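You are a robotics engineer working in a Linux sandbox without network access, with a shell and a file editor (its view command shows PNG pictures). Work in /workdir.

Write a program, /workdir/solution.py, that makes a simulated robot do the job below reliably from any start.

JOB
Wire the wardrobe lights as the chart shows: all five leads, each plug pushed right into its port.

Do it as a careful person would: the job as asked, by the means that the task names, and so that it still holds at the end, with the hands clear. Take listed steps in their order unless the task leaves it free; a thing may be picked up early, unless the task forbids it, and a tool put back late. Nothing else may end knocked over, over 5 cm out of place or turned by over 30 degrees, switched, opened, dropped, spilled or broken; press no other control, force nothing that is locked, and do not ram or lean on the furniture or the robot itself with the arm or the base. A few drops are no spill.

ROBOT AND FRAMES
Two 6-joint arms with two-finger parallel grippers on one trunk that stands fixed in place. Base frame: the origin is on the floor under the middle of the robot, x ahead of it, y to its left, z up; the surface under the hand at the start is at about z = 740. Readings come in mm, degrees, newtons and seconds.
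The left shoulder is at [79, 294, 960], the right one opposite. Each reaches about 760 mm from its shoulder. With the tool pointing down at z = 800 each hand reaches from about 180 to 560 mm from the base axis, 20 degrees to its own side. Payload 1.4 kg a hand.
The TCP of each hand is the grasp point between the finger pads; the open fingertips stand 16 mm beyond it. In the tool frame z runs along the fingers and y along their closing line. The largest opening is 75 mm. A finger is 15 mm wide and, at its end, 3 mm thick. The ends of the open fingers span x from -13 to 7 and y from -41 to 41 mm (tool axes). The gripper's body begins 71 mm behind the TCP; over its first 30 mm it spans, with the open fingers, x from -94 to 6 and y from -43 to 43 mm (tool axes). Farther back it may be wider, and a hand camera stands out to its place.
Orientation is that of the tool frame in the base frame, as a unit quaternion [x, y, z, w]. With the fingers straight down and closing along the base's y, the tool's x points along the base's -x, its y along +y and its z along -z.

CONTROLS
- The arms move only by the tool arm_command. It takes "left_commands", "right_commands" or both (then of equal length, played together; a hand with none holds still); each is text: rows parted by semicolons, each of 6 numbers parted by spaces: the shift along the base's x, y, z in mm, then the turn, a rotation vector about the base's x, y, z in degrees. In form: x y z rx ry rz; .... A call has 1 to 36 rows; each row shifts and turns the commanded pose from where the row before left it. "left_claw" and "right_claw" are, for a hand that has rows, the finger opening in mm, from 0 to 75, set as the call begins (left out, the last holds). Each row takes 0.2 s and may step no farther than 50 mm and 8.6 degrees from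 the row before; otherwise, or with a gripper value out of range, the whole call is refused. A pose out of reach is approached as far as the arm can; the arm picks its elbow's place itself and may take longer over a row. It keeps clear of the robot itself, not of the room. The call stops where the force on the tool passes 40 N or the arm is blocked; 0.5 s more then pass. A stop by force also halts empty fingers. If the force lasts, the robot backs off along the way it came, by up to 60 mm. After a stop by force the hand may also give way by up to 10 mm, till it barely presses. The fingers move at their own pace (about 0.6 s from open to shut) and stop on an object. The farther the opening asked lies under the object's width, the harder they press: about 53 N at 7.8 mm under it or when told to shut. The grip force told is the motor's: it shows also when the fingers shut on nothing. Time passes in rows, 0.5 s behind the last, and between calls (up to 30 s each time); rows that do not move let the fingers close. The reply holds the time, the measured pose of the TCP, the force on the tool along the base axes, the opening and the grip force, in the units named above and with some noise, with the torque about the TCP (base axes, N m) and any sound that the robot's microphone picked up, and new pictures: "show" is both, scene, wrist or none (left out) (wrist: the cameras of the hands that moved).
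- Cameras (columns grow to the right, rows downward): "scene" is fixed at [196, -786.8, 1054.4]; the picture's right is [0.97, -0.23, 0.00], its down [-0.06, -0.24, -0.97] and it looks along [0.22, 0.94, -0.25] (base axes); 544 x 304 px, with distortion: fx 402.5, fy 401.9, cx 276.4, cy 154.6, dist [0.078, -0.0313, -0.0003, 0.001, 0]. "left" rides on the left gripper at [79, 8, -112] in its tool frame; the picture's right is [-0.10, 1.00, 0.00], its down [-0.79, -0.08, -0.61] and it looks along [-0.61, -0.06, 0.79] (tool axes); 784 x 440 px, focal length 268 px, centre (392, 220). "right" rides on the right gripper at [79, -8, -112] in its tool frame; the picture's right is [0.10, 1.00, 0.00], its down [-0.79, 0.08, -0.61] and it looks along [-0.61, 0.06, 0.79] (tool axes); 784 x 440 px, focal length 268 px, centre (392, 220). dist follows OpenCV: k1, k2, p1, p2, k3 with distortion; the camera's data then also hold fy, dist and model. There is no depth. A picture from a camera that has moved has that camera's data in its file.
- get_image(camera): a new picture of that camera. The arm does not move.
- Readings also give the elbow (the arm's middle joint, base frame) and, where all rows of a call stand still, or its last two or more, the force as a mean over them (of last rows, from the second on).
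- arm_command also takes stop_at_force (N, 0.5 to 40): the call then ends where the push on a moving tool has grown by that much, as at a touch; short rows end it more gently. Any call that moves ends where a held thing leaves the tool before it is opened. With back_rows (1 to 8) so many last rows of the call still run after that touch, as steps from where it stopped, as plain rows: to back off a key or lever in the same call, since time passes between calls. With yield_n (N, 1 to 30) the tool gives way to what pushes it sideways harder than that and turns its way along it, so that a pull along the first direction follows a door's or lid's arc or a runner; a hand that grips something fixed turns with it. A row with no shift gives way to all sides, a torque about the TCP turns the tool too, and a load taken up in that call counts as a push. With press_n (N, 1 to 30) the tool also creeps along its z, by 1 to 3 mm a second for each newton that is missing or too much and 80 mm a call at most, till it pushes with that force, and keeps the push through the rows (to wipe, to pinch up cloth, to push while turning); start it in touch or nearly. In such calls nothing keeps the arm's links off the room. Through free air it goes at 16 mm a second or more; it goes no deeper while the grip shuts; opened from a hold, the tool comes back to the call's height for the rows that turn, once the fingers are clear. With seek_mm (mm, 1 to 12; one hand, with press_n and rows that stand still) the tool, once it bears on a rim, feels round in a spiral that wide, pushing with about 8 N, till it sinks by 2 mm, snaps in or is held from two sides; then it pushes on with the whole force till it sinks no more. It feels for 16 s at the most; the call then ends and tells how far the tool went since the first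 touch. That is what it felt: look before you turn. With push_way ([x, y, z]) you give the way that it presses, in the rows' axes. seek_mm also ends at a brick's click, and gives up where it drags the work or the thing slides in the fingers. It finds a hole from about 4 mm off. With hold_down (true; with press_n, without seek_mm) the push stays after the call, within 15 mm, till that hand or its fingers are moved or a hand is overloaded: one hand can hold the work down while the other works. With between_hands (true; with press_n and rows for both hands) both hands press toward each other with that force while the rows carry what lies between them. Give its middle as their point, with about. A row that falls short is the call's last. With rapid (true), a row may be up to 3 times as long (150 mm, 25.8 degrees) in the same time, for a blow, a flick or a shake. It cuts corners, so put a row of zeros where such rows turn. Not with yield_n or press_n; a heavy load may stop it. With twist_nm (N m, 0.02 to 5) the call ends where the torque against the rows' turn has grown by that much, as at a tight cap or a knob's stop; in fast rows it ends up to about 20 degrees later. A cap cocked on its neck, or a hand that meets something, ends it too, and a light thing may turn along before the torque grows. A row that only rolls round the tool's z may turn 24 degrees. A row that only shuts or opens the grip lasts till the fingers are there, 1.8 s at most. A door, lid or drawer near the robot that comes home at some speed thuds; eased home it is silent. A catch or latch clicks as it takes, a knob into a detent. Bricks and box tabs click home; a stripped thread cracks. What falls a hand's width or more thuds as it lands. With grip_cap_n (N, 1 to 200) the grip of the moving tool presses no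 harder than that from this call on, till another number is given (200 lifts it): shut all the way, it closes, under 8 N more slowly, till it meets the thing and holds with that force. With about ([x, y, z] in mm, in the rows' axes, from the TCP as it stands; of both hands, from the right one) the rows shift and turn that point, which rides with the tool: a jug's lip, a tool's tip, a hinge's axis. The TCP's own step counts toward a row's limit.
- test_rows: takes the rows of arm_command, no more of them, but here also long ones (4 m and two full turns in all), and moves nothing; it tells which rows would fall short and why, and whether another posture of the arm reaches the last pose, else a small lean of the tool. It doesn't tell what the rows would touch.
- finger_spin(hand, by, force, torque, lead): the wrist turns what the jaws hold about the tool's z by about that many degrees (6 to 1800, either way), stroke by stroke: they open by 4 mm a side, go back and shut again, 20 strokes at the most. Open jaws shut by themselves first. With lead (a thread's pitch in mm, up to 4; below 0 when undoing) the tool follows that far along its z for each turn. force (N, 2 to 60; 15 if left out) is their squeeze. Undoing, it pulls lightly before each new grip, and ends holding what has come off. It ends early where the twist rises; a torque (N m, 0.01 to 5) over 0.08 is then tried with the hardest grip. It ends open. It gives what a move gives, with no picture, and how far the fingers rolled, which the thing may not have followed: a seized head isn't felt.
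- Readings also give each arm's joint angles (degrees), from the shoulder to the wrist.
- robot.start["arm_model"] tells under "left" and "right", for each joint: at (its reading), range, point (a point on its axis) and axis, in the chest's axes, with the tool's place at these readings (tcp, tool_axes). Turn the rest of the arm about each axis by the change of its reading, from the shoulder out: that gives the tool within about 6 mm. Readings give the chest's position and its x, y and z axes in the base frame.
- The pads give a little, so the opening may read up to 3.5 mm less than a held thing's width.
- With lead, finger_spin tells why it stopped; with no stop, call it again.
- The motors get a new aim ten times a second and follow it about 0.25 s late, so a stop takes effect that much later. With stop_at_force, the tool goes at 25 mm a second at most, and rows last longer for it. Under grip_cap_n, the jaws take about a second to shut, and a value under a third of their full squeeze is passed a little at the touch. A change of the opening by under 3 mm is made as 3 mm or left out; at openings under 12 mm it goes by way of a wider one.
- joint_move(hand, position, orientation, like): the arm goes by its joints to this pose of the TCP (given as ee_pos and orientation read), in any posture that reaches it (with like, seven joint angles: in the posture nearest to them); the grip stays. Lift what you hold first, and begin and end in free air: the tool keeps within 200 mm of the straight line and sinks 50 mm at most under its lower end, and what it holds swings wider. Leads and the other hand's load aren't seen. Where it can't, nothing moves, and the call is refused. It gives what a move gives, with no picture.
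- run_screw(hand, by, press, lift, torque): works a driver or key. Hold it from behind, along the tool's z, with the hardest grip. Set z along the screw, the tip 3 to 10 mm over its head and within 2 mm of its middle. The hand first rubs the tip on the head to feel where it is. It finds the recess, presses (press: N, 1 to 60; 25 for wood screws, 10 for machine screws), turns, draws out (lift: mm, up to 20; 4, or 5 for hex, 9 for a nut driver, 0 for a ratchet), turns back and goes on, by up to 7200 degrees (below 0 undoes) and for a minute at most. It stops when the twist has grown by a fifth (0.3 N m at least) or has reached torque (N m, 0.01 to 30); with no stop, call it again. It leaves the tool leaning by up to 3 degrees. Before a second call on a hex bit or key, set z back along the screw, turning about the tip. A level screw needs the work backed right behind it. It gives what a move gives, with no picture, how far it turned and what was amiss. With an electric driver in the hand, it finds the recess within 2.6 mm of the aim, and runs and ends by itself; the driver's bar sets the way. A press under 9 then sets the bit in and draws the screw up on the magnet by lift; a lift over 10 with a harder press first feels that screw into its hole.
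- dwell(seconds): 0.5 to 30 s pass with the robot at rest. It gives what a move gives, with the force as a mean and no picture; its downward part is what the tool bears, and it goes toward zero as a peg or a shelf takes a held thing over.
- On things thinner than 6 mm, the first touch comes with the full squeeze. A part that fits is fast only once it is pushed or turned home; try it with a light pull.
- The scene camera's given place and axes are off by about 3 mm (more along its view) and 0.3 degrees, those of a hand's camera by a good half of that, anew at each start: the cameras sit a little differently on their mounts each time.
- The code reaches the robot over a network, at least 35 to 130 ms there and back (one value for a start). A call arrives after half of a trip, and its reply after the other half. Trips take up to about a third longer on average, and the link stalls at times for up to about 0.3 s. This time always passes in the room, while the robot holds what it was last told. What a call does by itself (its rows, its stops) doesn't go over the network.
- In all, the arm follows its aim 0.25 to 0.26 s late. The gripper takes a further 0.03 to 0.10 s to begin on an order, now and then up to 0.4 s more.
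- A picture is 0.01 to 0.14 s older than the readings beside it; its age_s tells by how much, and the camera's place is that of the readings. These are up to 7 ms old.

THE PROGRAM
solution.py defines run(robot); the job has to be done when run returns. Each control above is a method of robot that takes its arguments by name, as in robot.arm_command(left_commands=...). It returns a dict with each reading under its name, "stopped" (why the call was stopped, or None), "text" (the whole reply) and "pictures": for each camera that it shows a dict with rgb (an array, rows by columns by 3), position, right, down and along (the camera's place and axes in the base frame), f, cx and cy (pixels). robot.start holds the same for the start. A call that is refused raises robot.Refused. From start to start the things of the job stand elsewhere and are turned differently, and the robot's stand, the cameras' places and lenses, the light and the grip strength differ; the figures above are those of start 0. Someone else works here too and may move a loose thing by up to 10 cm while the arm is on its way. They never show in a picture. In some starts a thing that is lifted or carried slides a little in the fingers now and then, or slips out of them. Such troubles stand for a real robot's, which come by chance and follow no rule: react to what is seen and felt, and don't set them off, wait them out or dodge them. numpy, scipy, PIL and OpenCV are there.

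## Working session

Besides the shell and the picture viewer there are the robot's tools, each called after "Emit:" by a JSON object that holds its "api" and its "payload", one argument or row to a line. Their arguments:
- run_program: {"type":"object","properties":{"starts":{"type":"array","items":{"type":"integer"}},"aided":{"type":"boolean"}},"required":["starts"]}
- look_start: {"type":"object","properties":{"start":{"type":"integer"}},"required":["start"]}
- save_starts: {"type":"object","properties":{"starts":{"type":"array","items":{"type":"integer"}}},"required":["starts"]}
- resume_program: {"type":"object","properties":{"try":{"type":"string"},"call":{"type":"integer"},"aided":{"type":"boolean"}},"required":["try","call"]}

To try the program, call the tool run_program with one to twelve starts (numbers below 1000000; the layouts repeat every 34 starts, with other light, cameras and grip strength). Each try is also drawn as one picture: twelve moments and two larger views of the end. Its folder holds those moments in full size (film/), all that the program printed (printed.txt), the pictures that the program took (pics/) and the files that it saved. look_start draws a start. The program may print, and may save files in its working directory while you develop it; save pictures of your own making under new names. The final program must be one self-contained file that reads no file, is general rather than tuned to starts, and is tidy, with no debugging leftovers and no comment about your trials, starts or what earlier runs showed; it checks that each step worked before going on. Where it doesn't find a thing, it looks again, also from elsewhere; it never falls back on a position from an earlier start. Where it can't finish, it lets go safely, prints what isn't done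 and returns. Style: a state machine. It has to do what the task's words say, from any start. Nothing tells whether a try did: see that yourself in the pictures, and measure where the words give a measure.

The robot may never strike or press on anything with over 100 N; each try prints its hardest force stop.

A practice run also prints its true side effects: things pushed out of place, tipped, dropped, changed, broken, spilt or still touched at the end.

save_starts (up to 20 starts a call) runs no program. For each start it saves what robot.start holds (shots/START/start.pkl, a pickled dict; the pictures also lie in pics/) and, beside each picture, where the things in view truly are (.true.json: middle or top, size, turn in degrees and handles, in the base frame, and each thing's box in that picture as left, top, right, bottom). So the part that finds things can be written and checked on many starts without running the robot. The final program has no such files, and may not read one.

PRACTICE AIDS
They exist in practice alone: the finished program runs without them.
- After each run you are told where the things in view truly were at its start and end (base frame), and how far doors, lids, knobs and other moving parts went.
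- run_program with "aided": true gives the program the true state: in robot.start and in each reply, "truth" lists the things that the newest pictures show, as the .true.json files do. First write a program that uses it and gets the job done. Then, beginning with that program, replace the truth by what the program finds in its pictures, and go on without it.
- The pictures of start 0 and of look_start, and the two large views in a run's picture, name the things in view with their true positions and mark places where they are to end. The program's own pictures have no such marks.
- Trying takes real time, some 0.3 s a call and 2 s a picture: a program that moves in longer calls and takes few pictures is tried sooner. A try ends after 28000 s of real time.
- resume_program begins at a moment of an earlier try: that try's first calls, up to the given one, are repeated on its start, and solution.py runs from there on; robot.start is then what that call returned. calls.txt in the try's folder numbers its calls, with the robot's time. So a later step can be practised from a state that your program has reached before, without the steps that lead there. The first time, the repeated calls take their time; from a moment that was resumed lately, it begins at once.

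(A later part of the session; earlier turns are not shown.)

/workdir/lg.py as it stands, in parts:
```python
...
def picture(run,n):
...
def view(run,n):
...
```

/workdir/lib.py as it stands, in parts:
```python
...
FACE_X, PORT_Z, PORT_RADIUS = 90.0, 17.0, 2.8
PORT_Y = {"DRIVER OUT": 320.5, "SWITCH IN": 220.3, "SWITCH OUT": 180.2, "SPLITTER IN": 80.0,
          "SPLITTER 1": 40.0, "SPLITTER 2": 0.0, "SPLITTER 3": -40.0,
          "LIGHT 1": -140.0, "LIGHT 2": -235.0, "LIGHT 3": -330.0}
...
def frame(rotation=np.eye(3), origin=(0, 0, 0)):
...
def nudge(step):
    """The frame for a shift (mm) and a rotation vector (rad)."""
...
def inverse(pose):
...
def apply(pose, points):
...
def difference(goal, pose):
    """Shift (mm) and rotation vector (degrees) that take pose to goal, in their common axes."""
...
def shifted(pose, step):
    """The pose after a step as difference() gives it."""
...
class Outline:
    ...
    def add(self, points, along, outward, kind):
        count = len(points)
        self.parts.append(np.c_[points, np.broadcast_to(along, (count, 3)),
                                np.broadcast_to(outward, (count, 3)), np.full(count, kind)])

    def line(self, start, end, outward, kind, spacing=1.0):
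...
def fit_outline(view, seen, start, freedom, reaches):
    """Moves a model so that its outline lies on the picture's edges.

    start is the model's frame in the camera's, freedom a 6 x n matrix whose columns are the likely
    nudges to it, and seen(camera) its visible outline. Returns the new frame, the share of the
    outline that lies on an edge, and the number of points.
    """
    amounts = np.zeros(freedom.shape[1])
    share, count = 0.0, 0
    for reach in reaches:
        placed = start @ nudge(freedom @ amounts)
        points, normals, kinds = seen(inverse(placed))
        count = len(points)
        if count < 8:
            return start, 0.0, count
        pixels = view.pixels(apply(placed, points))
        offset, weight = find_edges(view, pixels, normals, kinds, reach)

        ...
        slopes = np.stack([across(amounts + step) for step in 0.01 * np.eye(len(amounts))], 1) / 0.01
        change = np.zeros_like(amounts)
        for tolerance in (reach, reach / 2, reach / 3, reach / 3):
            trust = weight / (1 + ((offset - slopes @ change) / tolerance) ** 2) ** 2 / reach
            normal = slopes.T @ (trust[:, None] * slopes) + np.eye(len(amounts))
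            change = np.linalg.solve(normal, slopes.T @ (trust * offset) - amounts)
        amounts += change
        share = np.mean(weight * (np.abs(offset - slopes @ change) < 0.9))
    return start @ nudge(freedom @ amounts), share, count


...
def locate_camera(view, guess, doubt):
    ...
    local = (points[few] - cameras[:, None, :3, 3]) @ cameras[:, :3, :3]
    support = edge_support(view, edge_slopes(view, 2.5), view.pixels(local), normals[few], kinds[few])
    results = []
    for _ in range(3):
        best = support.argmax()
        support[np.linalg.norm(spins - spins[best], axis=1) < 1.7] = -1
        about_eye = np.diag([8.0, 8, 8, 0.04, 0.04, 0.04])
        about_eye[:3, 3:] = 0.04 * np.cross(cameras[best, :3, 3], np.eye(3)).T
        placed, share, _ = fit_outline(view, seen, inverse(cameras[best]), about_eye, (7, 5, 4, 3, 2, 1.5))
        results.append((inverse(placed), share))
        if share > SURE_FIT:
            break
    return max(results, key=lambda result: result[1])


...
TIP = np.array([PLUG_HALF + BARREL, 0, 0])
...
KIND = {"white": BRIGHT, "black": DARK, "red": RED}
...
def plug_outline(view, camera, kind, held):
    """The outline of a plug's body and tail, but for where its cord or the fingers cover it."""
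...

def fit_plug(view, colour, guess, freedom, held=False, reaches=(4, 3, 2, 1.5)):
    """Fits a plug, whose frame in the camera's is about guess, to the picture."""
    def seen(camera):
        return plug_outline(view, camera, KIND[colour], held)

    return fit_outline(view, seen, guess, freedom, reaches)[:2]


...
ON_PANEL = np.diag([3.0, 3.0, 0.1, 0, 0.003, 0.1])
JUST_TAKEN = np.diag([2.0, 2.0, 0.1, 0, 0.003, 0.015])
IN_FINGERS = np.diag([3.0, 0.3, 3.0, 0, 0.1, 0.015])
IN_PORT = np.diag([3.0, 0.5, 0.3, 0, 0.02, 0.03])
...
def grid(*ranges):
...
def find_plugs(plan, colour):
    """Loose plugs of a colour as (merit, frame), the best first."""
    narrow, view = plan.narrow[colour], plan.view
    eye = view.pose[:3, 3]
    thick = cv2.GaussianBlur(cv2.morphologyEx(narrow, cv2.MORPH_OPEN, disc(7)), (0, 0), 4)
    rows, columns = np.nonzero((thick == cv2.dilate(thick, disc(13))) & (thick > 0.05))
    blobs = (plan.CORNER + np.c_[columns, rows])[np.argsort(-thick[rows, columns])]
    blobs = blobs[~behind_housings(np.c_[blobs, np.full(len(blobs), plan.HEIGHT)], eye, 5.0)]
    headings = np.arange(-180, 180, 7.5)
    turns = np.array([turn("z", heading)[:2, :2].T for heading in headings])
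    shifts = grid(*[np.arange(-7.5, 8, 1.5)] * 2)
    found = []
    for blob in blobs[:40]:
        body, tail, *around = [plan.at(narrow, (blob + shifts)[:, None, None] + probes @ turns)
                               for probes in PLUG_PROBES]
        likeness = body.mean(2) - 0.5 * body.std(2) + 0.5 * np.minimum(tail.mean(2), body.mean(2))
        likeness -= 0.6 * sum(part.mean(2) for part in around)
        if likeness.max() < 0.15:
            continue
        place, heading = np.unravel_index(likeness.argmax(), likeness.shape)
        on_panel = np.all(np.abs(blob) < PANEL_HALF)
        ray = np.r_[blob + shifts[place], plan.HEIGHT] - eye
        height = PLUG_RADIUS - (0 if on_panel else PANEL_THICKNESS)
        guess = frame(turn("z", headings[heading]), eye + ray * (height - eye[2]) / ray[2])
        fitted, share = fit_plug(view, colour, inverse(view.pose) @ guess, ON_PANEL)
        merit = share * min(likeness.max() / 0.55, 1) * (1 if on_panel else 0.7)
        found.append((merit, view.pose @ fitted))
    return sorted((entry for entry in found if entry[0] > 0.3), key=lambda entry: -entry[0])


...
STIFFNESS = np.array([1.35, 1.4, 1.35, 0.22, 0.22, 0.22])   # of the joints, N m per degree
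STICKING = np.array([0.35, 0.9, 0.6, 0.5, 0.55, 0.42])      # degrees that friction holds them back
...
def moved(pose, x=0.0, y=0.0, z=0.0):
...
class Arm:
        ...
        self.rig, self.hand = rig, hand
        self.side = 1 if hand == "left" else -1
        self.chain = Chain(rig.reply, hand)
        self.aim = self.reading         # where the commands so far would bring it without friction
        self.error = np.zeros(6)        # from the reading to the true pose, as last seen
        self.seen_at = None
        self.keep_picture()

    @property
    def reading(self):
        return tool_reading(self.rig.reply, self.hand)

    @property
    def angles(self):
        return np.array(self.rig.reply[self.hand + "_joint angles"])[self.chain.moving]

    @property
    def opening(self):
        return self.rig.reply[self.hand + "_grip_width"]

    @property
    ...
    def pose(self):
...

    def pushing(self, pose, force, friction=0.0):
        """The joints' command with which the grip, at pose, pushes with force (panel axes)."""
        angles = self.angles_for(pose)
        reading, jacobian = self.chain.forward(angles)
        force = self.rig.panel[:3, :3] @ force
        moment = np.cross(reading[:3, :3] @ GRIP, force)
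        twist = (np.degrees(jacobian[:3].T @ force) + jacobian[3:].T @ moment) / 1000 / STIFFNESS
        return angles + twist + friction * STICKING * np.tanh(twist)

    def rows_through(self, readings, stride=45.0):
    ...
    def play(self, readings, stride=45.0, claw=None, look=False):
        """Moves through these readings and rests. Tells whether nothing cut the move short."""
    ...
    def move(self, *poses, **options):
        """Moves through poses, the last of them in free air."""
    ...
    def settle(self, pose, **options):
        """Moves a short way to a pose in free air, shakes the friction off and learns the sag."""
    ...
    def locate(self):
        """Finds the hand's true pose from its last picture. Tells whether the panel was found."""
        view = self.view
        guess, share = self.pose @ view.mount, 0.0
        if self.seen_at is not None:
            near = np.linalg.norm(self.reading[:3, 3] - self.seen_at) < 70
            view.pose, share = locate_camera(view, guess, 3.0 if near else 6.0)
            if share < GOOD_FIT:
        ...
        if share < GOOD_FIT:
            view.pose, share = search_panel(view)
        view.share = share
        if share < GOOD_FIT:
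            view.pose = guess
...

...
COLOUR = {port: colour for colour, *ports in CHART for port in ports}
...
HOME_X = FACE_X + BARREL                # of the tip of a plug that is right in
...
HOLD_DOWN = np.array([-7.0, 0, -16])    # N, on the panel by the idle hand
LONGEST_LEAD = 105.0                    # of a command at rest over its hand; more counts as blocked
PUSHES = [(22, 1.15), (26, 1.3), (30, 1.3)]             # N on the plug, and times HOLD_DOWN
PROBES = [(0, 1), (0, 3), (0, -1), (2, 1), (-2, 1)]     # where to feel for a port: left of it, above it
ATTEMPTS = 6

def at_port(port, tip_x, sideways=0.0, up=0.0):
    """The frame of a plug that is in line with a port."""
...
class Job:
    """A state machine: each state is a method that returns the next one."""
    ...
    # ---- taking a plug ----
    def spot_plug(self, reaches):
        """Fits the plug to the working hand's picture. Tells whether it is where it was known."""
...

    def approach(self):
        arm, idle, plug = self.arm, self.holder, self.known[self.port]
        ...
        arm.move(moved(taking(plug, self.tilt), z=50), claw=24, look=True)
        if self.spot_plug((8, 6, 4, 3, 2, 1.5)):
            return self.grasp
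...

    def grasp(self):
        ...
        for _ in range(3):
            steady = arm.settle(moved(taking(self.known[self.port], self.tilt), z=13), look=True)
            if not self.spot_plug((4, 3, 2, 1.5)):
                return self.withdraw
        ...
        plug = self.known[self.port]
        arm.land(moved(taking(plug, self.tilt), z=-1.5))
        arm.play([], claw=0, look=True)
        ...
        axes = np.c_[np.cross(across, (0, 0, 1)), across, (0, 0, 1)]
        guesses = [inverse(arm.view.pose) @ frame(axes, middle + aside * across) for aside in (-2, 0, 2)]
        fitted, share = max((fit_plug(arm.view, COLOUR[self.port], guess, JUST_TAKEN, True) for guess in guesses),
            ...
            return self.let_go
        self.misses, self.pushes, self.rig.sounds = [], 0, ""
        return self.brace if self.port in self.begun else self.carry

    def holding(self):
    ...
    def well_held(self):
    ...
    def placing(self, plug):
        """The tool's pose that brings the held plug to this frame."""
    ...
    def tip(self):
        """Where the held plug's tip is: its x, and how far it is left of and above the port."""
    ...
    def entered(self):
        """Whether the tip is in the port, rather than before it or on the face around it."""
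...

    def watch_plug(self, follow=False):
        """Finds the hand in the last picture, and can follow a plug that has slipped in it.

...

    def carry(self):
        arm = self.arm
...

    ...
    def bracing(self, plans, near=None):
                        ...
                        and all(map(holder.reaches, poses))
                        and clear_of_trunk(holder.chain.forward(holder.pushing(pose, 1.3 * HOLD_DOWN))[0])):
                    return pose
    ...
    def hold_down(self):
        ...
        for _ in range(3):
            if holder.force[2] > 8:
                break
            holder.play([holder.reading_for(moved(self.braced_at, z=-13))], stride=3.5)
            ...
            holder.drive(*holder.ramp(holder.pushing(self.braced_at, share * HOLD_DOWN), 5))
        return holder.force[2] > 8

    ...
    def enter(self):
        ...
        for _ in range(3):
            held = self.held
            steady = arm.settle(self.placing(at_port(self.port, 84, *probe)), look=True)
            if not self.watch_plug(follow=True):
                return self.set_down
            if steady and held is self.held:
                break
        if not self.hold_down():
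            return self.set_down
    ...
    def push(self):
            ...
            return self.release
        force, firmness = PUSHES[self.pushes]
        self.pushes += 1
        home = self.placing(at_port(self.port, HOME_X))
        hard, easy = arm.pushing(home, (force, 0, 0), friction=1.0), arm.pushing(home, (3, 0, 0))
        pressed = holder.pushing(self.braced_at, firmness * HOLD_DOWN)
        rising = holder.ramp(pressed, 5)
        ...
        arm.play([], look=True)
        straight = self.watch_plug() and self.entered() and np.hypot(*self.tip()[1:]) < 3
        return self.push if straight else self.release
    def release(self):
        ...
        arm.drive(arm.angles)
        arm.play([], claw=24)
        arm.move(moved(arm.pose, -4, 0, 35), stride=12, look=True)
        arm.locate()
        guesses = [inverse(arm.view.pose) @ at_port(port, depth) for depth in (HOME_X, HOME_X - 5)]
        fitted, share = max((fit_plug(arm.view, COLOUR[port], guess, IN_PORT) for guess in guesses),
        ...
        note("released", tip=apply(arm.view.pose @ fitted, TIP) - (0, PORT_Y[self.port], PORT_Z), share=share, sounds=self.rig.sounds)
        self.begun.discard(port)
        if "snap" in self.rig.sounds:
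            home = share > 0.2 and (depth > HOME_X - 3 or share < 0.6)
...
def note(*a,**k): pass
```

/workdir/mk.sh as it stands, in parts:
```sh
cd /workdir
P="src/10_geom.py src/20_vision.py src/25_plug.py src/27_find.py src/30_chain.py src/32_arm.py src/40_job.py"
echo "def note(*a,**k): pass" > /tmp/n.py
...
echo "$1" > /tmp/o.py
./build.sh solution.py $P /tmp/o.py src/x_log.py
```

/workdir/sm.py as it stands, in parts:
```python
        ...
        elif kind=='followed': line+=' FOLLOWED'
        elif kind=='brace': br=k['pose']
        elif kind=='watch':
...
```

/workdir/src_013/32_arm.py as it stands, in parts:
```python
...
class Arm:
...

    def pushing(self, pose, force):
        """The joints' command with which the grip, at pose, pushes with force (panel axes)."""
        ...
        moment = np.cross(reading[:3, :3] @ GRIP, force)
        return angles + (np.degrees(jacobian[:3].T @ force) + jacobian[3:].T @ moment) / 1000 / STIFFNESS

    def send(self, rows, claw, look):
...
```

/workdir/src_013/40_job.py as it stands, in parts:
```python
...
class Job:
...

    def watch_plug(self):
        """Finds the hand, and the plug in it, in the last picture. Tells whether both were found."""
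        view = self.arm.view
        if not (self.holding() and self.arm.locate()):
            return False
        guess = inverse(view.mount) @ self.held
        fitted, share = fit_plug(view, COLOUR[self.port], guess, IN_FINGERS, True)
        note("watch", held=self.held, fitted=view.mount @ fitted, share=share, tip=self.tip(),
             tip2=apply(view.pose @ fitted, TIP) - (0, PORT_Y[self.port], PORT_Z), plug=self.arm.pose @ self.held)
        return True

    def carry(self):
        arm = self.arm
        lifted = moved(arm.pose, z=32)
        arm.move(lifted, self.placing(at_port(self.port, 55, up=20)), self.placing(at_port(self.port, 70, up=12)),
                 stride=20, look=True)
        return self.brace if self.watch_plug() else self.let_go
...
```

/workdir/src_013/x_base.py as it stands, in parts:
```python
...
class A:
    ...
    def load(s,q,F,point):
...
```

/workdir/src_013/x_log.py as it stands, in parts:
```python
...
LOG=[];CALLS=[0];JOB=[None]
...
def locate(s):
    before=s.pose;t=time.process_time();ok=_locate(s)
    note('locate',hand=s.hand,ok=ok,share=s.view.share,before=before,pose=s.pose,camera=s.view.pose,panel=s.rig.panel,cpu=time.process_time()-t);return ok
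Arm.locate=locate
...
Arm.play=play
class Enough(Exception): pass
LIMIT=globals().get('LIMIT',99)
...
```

View /workdir/v/a.png

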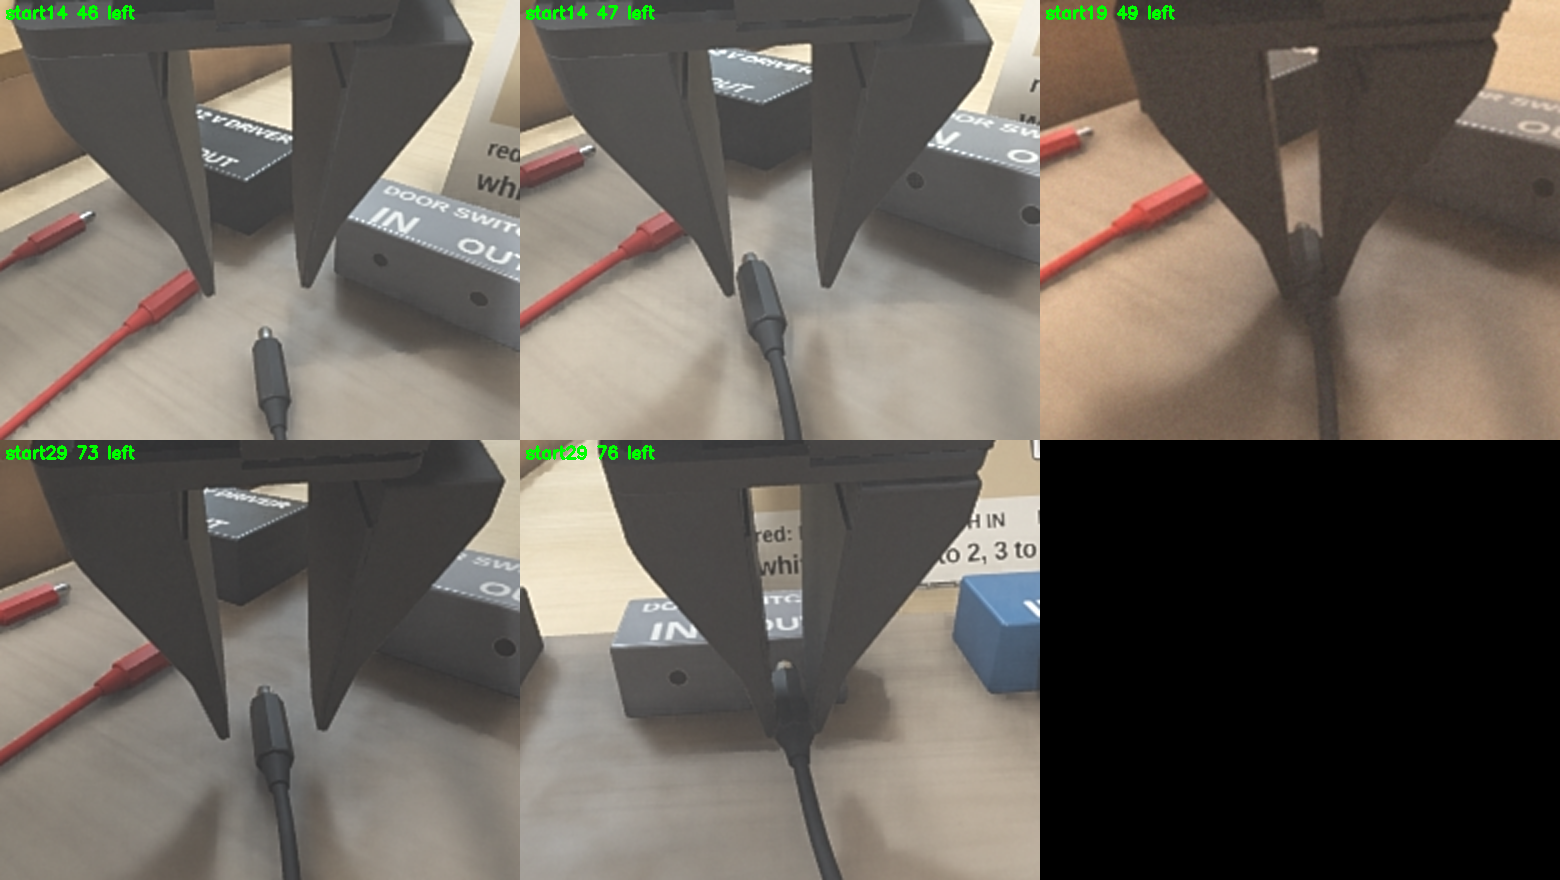

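```bash
cd /workdir; cp -r src src_014; python3 - <<'E'
p='src/32_arm.py';s=open(p).read()
def rep(a,b,c=1):
    global s
    assert a in s,a
    s=s.replace(a,b) if c==0 else s.replace(a,b,c)
rep('def pushing(self, pose, force, friction=0.0):','def pushing(self, pose, force):')
rep('''        twist = (np.degrees(jacobian[:3].T @ force) + jacobian[3:].T @ moment) / 1000 / STIFFNESS
        return angles + twist + friction * STICKING * np.tanh(twist)
''','''        return angles + (np.degrees(jacobian[:3].T @ force) + jacobian[3:].T @ moment) / 1000 / STIFFNESS
''')
rep('''    @property
    def force(self):
        return self.rig.reply[self.hand + "_force"]
''','''    @property
    def lead(self):
        """How far the command is ahead of the hand: the farther, the harder it presses."""
        return np.linalg.norm(self.aim[:3, 3] - self.reading[:3, 3])
''')
rep('''        view.share = share
''','''        note("share", share=share)
''')
open(p,'w').write(s)

p='src/25_plug.py';s=open(p).read()
rep('''def fit_plug(view, colour, guess, freedom, held=False, reaches=(4, 3, 2, 1.5)):
    """Fits a plug, whose frame in the camera's is about guess, to the picture."""
    def seen(camera):
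        return plug_outline(view, camera, KIND[colour], held)

    return fit_outline(view, seen, guess, freedom, reaches)[:2]
''','''def fit_plug(view, colour, guesses, freedom, held=False):
    """Fits a plug to the picture, from each of some frames near its own.

    Returns the best frame and the share of its outline that was found.
    """
    def seen(camera):
        return plug_outline(view, camera, KIND[colour], held)

    fits = [fit_outline(view, seen, inverse(view.pose) @ guess, freedom, (4, 3, 2, 1.5)) for guess in guesses]
    fitted, share = max(fits, key=lambda fit: fit[1])
    return view.pose @ fitted, share
''')
open(p,'w').write(s)

p='src/20_vision.py';s=open(p).read()
rep('''Returns the new frame, the share of the
    outline that lies on an edge, and the number of points.''','''Returns the new frame and the share of
    the outline that lies on an edge.''')
rep('''    share, count = 0.0, 0
''','''    share = 0.0
''')
rep('''        count = len(points)
        if count < 8:
            return start, 0.0, count
''','''        if len(points) < 8:
            return start, 0.0
''')
rep("    return start @ nudge(freedom @ amounts), share, count","    return start @ nudge(freedom @ amounts), share")
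rep("placed, share, _ = fit_outline","placed, share = fit_outline")
open(p,'w').write(s)

p='src/27_find.py';s=open(p).read()
rep("fitted, share = fit_plug(view, colour, inverse(view.pose) @ guess, ON_PANEL)","plug, share = fit_plug(view, colour, [guess], ON_PANEL)")
rep("found.append((merit, view.pose @ fitted))","found.append((merit, plug))")
open(p,'w').write(s)

p='src/40_job.py';s=open(p).read()
rep('''PUSHES = [(22, 1.15), (26, 1.3), (30, 1.3)]             # N on the plug, and times HOLD_DOWN
PROBES = [(0, 1), (0, 3), (0, -1), (2, 1), (-2, 1)]     # where to feel for a port: left of it, above it
''','''FIRM_HOLD = 1.25 * HOLD_DOWN            # for as long as a push lasts
# Where to feel for a port, in turn: to its left and above it.
PROBES = [(0, 0.7), (0, 0.7), (0, 2.2), (0, -1), (1.5, 0.7), (-1.5, 0.7)]
PUSHES = [(22, 0, 0), (24, 0, -4), (26, 0, 3)]          # N; the later ones free a plug that has wedged
''')
rep("holder.pushing(pose, 1.3 * HOLD_DOWN)","holder.pushing(pose, FIRM_HOLD)")
a=s.index('    def spot_plug(self');b=s.index('    def approach(self')
s=s[:a]+'''    def spot_plug(self):
        """Fits the plug to the working hand's picture. Tells whether it is near where it was known."""
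        if not self.arm.locate():
            return False
        guesses = [self.known[self.port] @ frame(origin=(*step, 0)) for step in grid((0, -5, 5), (0, -5, 5))]
        plug, share = fit_plug(self.arm.view, COLOUR[self.port], guesses, ON_PANEL)
        note("spot", plug=plug, share=share, before=self.known[self.port])
        if share > 0.45:
            self.known[self.port] = plug
        return share > 0.45

'''+s[b:]
rep("if self.spot_plug((8, 6, 4, 3, 2, 1.5)):","if self.spot_plug():")
rep("if not self.spot_plug((4, 3, 2, 1.5)):","if not self.spot_plug():")
rep("z=13), look=True)","z=17), look=True)")
rep("z=-1.5))","z=-3))")
a=s.index('        guesses = [inverse(arm.view.pose) @ frame(axes');b=s.index('        self.misses, self.pushes, self.rig.sounds')
s=s[:a]+'''        guesses = [frame(axes, middle + aside * across) for aside in (-2, 0, 2)]
        plug, share = fit_plug(arm.view, COLOUR[self.port], guesses, JUST_TAKEN, held=True)
        self.held = inverse(arm.pose) @ plug
        note("grasped", held=self.held, share=share, plug=plug)
        if not (share > 0.28 and self.well_held()):
            return self.let_go
'''+s[b:]
a=s.index('    def watch_plug(self');b=s.index('    def carry(self')
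s=s[:a]+'''    def watch_plug(self):
        """Finds the hand in the last picture. Tells whether that worked, and the plug is still held."""
        note("watch", job=self, good=self.holding() and self.arm.locate())
        return self.holding() and self.arm.locate()

    def follow_slip(self):
        """Takes the plug's new place if it has clearly moved in the fingers, and tells whether so."""
        before = self.arm.pose @ self.held
        plug, share = fit_plug(self.arm.view, COLOUR[self.port], [before], IN_FINGERS, held=True)
        slipped = share > 0.55 and np.linalg.norm(apply(plug, TIP) - apply(before, TIP)) > 3.5
        if slipped:
            self.held = inverse(self.arm.pose) @ plug
            note("followed")
        return slipped

'''+s[b:]
rep('''        note("watch", job=self, good=self.holding() and self.arm.locate())
''','')
rep('''            if holder.force[2] > 8:
''','''            if holder.lead > 50:
''')
rep("        return holder.force[2] > 8","        return holder.lead > 50")
rep('''            held = self.held
            steady = arm.settle(self.placing(at_port(self.port, 84, *probe)), look=True)
            if not self.watch_plug(follow=True):
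                return self.set_down
            if steady and held is self.held:
                break
''','''            steady = arm.settle(self.placing(at_port(self.port, FACE_X - 6, *probe)), look=True)
            if not self.watch_plug():
                return self.set_down
            if self.misses and self.tip()[0] > self.misses[-1] - 2 and not steady:
                return self.push        # the tip does not come back, so it is in the port after all
            if not self.follow_slip() and steady:
                break
''')
rep('''        force, firmness = PUSHES[self.pushes]
''','''        force = PUSHES[self.pushes] - np.clip(1.2 * self.tip(), -4, 4) * (0, 1, 1)
''')
rep("arm.pushing(home, (force, 0, 0), friction=1.0)","arm.pushing(home, force)")
rep("holder.pushing(self.braced_at, firmness * HOLD_DOWN)","holder.pushing(self.braced_at, FIRM_HOLD)")
rep("straight = self.watch_plug() and self.entered() and np.hypot(*self.tip()[1:]) < 3","straight = self.watch_plug() and np.hypot(*self.tip()[1:]) < 4.5")
rep('''        arm.play([], claw=24)
        arm.move(moved(arm.pose, -4''','''        arm.play([], claw=30)
        arm.move(moved(arm.pose, -4''')
a=s.index('        guesses = [inverse(arm.view.pose) @ at_port(port, depth)');b=s.index('        self.begun.discard(port)\n        if "snap"')
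s=s[:a]+'''        plug, share = fit_plug(arm.view, COLOUR[port], [at_port(port, HOME_X), at_port(port, HOME_X - 5)], IN_PORT)
        depth = apply(plug, TIP)[0]
        note("released", tip=apply(plug, TIP) - (0, PORT_Y[self.port], PORT_Z), share=share, sounds=self.rig.sounds)
'''+s[b:]
open(p,'w').write(s)

p='src/x_log.py';s=open(p).read()
rep("share=s.view.share","share=LOG[-1][2]['share']")
rep('''class Enough''','''_watch=Job.watch_plug
def watch(s):
    ok=_watch(s)
    if ok:
        before=s.arm.pose@s.held;plug,share=fit_plug(s.arm.view,COLOUR[s.port],[before],IN_FINGERS,True)
        note('watch',held=s.held,fitted=inverse(s.arm.pose)@plug,share=share,tip=s.tip(),tip2=apply(plug,TIP)-(0,PORT_Y[s.port],PORT_Z),plug=before)
    return ok
Job.watch_plug=watch
_carry=Job.carry;RNG=[None];DROPS=[0]
def carry(s):
    # a test of the recovery: lets the plug fall on the way
    arm=s.arm
    if RNG[0] is None: RNG[0]=np.random.default_rng(int(abs(arm.pose[0,3])*1e6))
    if RNG[0].random()<globals().get('DROP',0) and s.attempts[s.port]<3:
        lifted=moved(arm.pose,z=32);end=s.placing(at_port(s.port,70,up=12));u=RNG[0].random()
        arm.move(lifted,shifted(lifted,u*difference(end,lifted)),stride=20);arm.play([],claw=16);note('dropped',u=u)
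        arm.move(end,claw=0,stride=20,look=True)
        return s.brace if s.watch_plug() else s.set_down
    return _carry(s)
Job.carry=carry
class Enough''')
open(p,'w').write(s)
s=open('sm.py').read()
rep("        elif kind=='brace': br=","        elif kind=='dropped': line+=f\" DROP{k['u']:.1f}\"\n        elif kind=='brace': br=")
open('sm.py','w').write(s)
E
sed -n '/def enter(self/,/def release/p' src/40_job.py; sh mk.sh "LIMIT=11;MAXCALLS=500;DROP=0.3"; python3 -c "import solution"
cat > t24.py <<'E'
# multi-start spot on old pictures
import sys,glob,numpy as np,lg,time
from lib import *
D=[]
for d in sorted(glob.glob('runs/014_*')):
    run=d[5:];L,calls=lg.load(run)
    for kind,n,k in L:
        if kind=='state': port=k['port']
        if kind=='spot':
            v=lg.view(run,n);t=time.time()
            p,s=fit_plug(v,COLOUR[port],[k['before']@frame(origin=(*st,0)) for st in grid((0,-5,5),(0,-5,5))],ON_PANEL)
            e=apply(inverse(k['plug']),p[:3,3])
            D.append((np.abs(e).max(),run,n,COLOUR[port],e.round(1),round(float(s),2),round(float(k['share']),2),round(time.time()-t,2)))
D.sort(key=lambda r:-r[0]);print(len(D))
for r in D[:10]: print(*r[1:])
E
python3 t24.py
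```

```text
    def enter(self):
        arm, probe = self.arm, PROBES[len(self.misses)]
        for _ in range(3):
            steady = arm.settle(self.placing(at_port(self.port, FACE_X - 6, *probe)), look=True)
            if not self.watch_plug():
                return self.set_down
            if self.misses and self.tip()[0] > self.misses[-1] - 2 and not steady:
                return self.push        # the tip does not come back, so it is in the port after all
            if not self.follow_slip() and steady:
                break
        if not self.hold_down():
            return self.set_down
        unloaded = arm.error
        at_face = self.placing(at_port(self.port, FACE_X + 2, *probe))
        touch, light = arm.angles_for(at_face), arm.pushing(at_face, (4, 0, 0))
        inside = arm.pushing(self.placing(at_port(self.port, FACE_X + 5)), (11, 0, 0))
        arm.drive(*arm.ramp(touch, 2), *(touch + SHAKE[:16]), *np.linspace(touch, light, 3)[1:],
                  *(light + SHAKE[4:12]), *np.linspace(light, inside, 5)[1:], look=True)
        if not self.watch_plug():
            return self.set_down
        if self.entered():
            return self.push
        self.misses.append(self.tip()[0])
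        arm.error = unloaded
        return self.enter if len(self.misses) < len(PROBES) else self.set_down

    def push(self):
        """Both hands bear on harder for a moment."""
        arm, holder = self.arm, self.holder
        if "snap" in self.rig.sounds or self.pushes == len(PUSHES) or not self.hold_down():
            return self.release
        force = PUSHES[self.pushes] - np.clip(1.2 * self.tip(), -4, 4) * (0, 1, 1)
        self.pushes += 1
        home = self.placing(at_port(self.port, HOME_X))
        hard, easy = arm.pushing(home, force), arm.pushing(home, (3, 0, 0))
        pressed = holder.pushing(self.braced_at, FIRM_HOLD)
        rising = holder.ramp(pressed, 5)
        self.rig.drive_both({arm: [*arm.ramp(hard, 8), hard, *np.linspace(hard, easy, 7)[1:]],
                             holder: [*rising, *[pressed] * 6, *rising[-2::-1], 2 * rising[0] - rising[1]]})
        arm.play([], look=True)
        straight = self.watch_plug() and np.hypot(*self.tip()[1:]) < 4.5
        return self.push if straight else self.release

    def release(self):
190
014_start14 47 black [-3.2  7.7 -0. ] 0.87 0.1 0.04
014_start29 126 red [ 0.5  0.3 -0. ] 0.69 0.63 0.04
014_start15 224 white [-0.5  0.   0. ] 0.93 0.92 0.04
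014_start10 66 red [ 0.4  0.1 -0. ] 0.76 0.7 0.04
014_start23 70 red [ 0.3  0.  -0. ] 0.8 0.74 0.04
014_start19 76 red [ 0.2  0.  -0. ] 0.79 0.75 0.04
014_start4 108 white [-0.2  0.   0. ] 0.77 0.77 0.04
014_start19 75 red [ 0.2  0.2 -0. ] 0.78 0.74 0.04
014_start4 26 black [-0.2 -0.   0. ] 0.83 0.83 0.04
014_start4 88 red [ 0.2  0.  -0. ] 0.76 0.75 0.04
```

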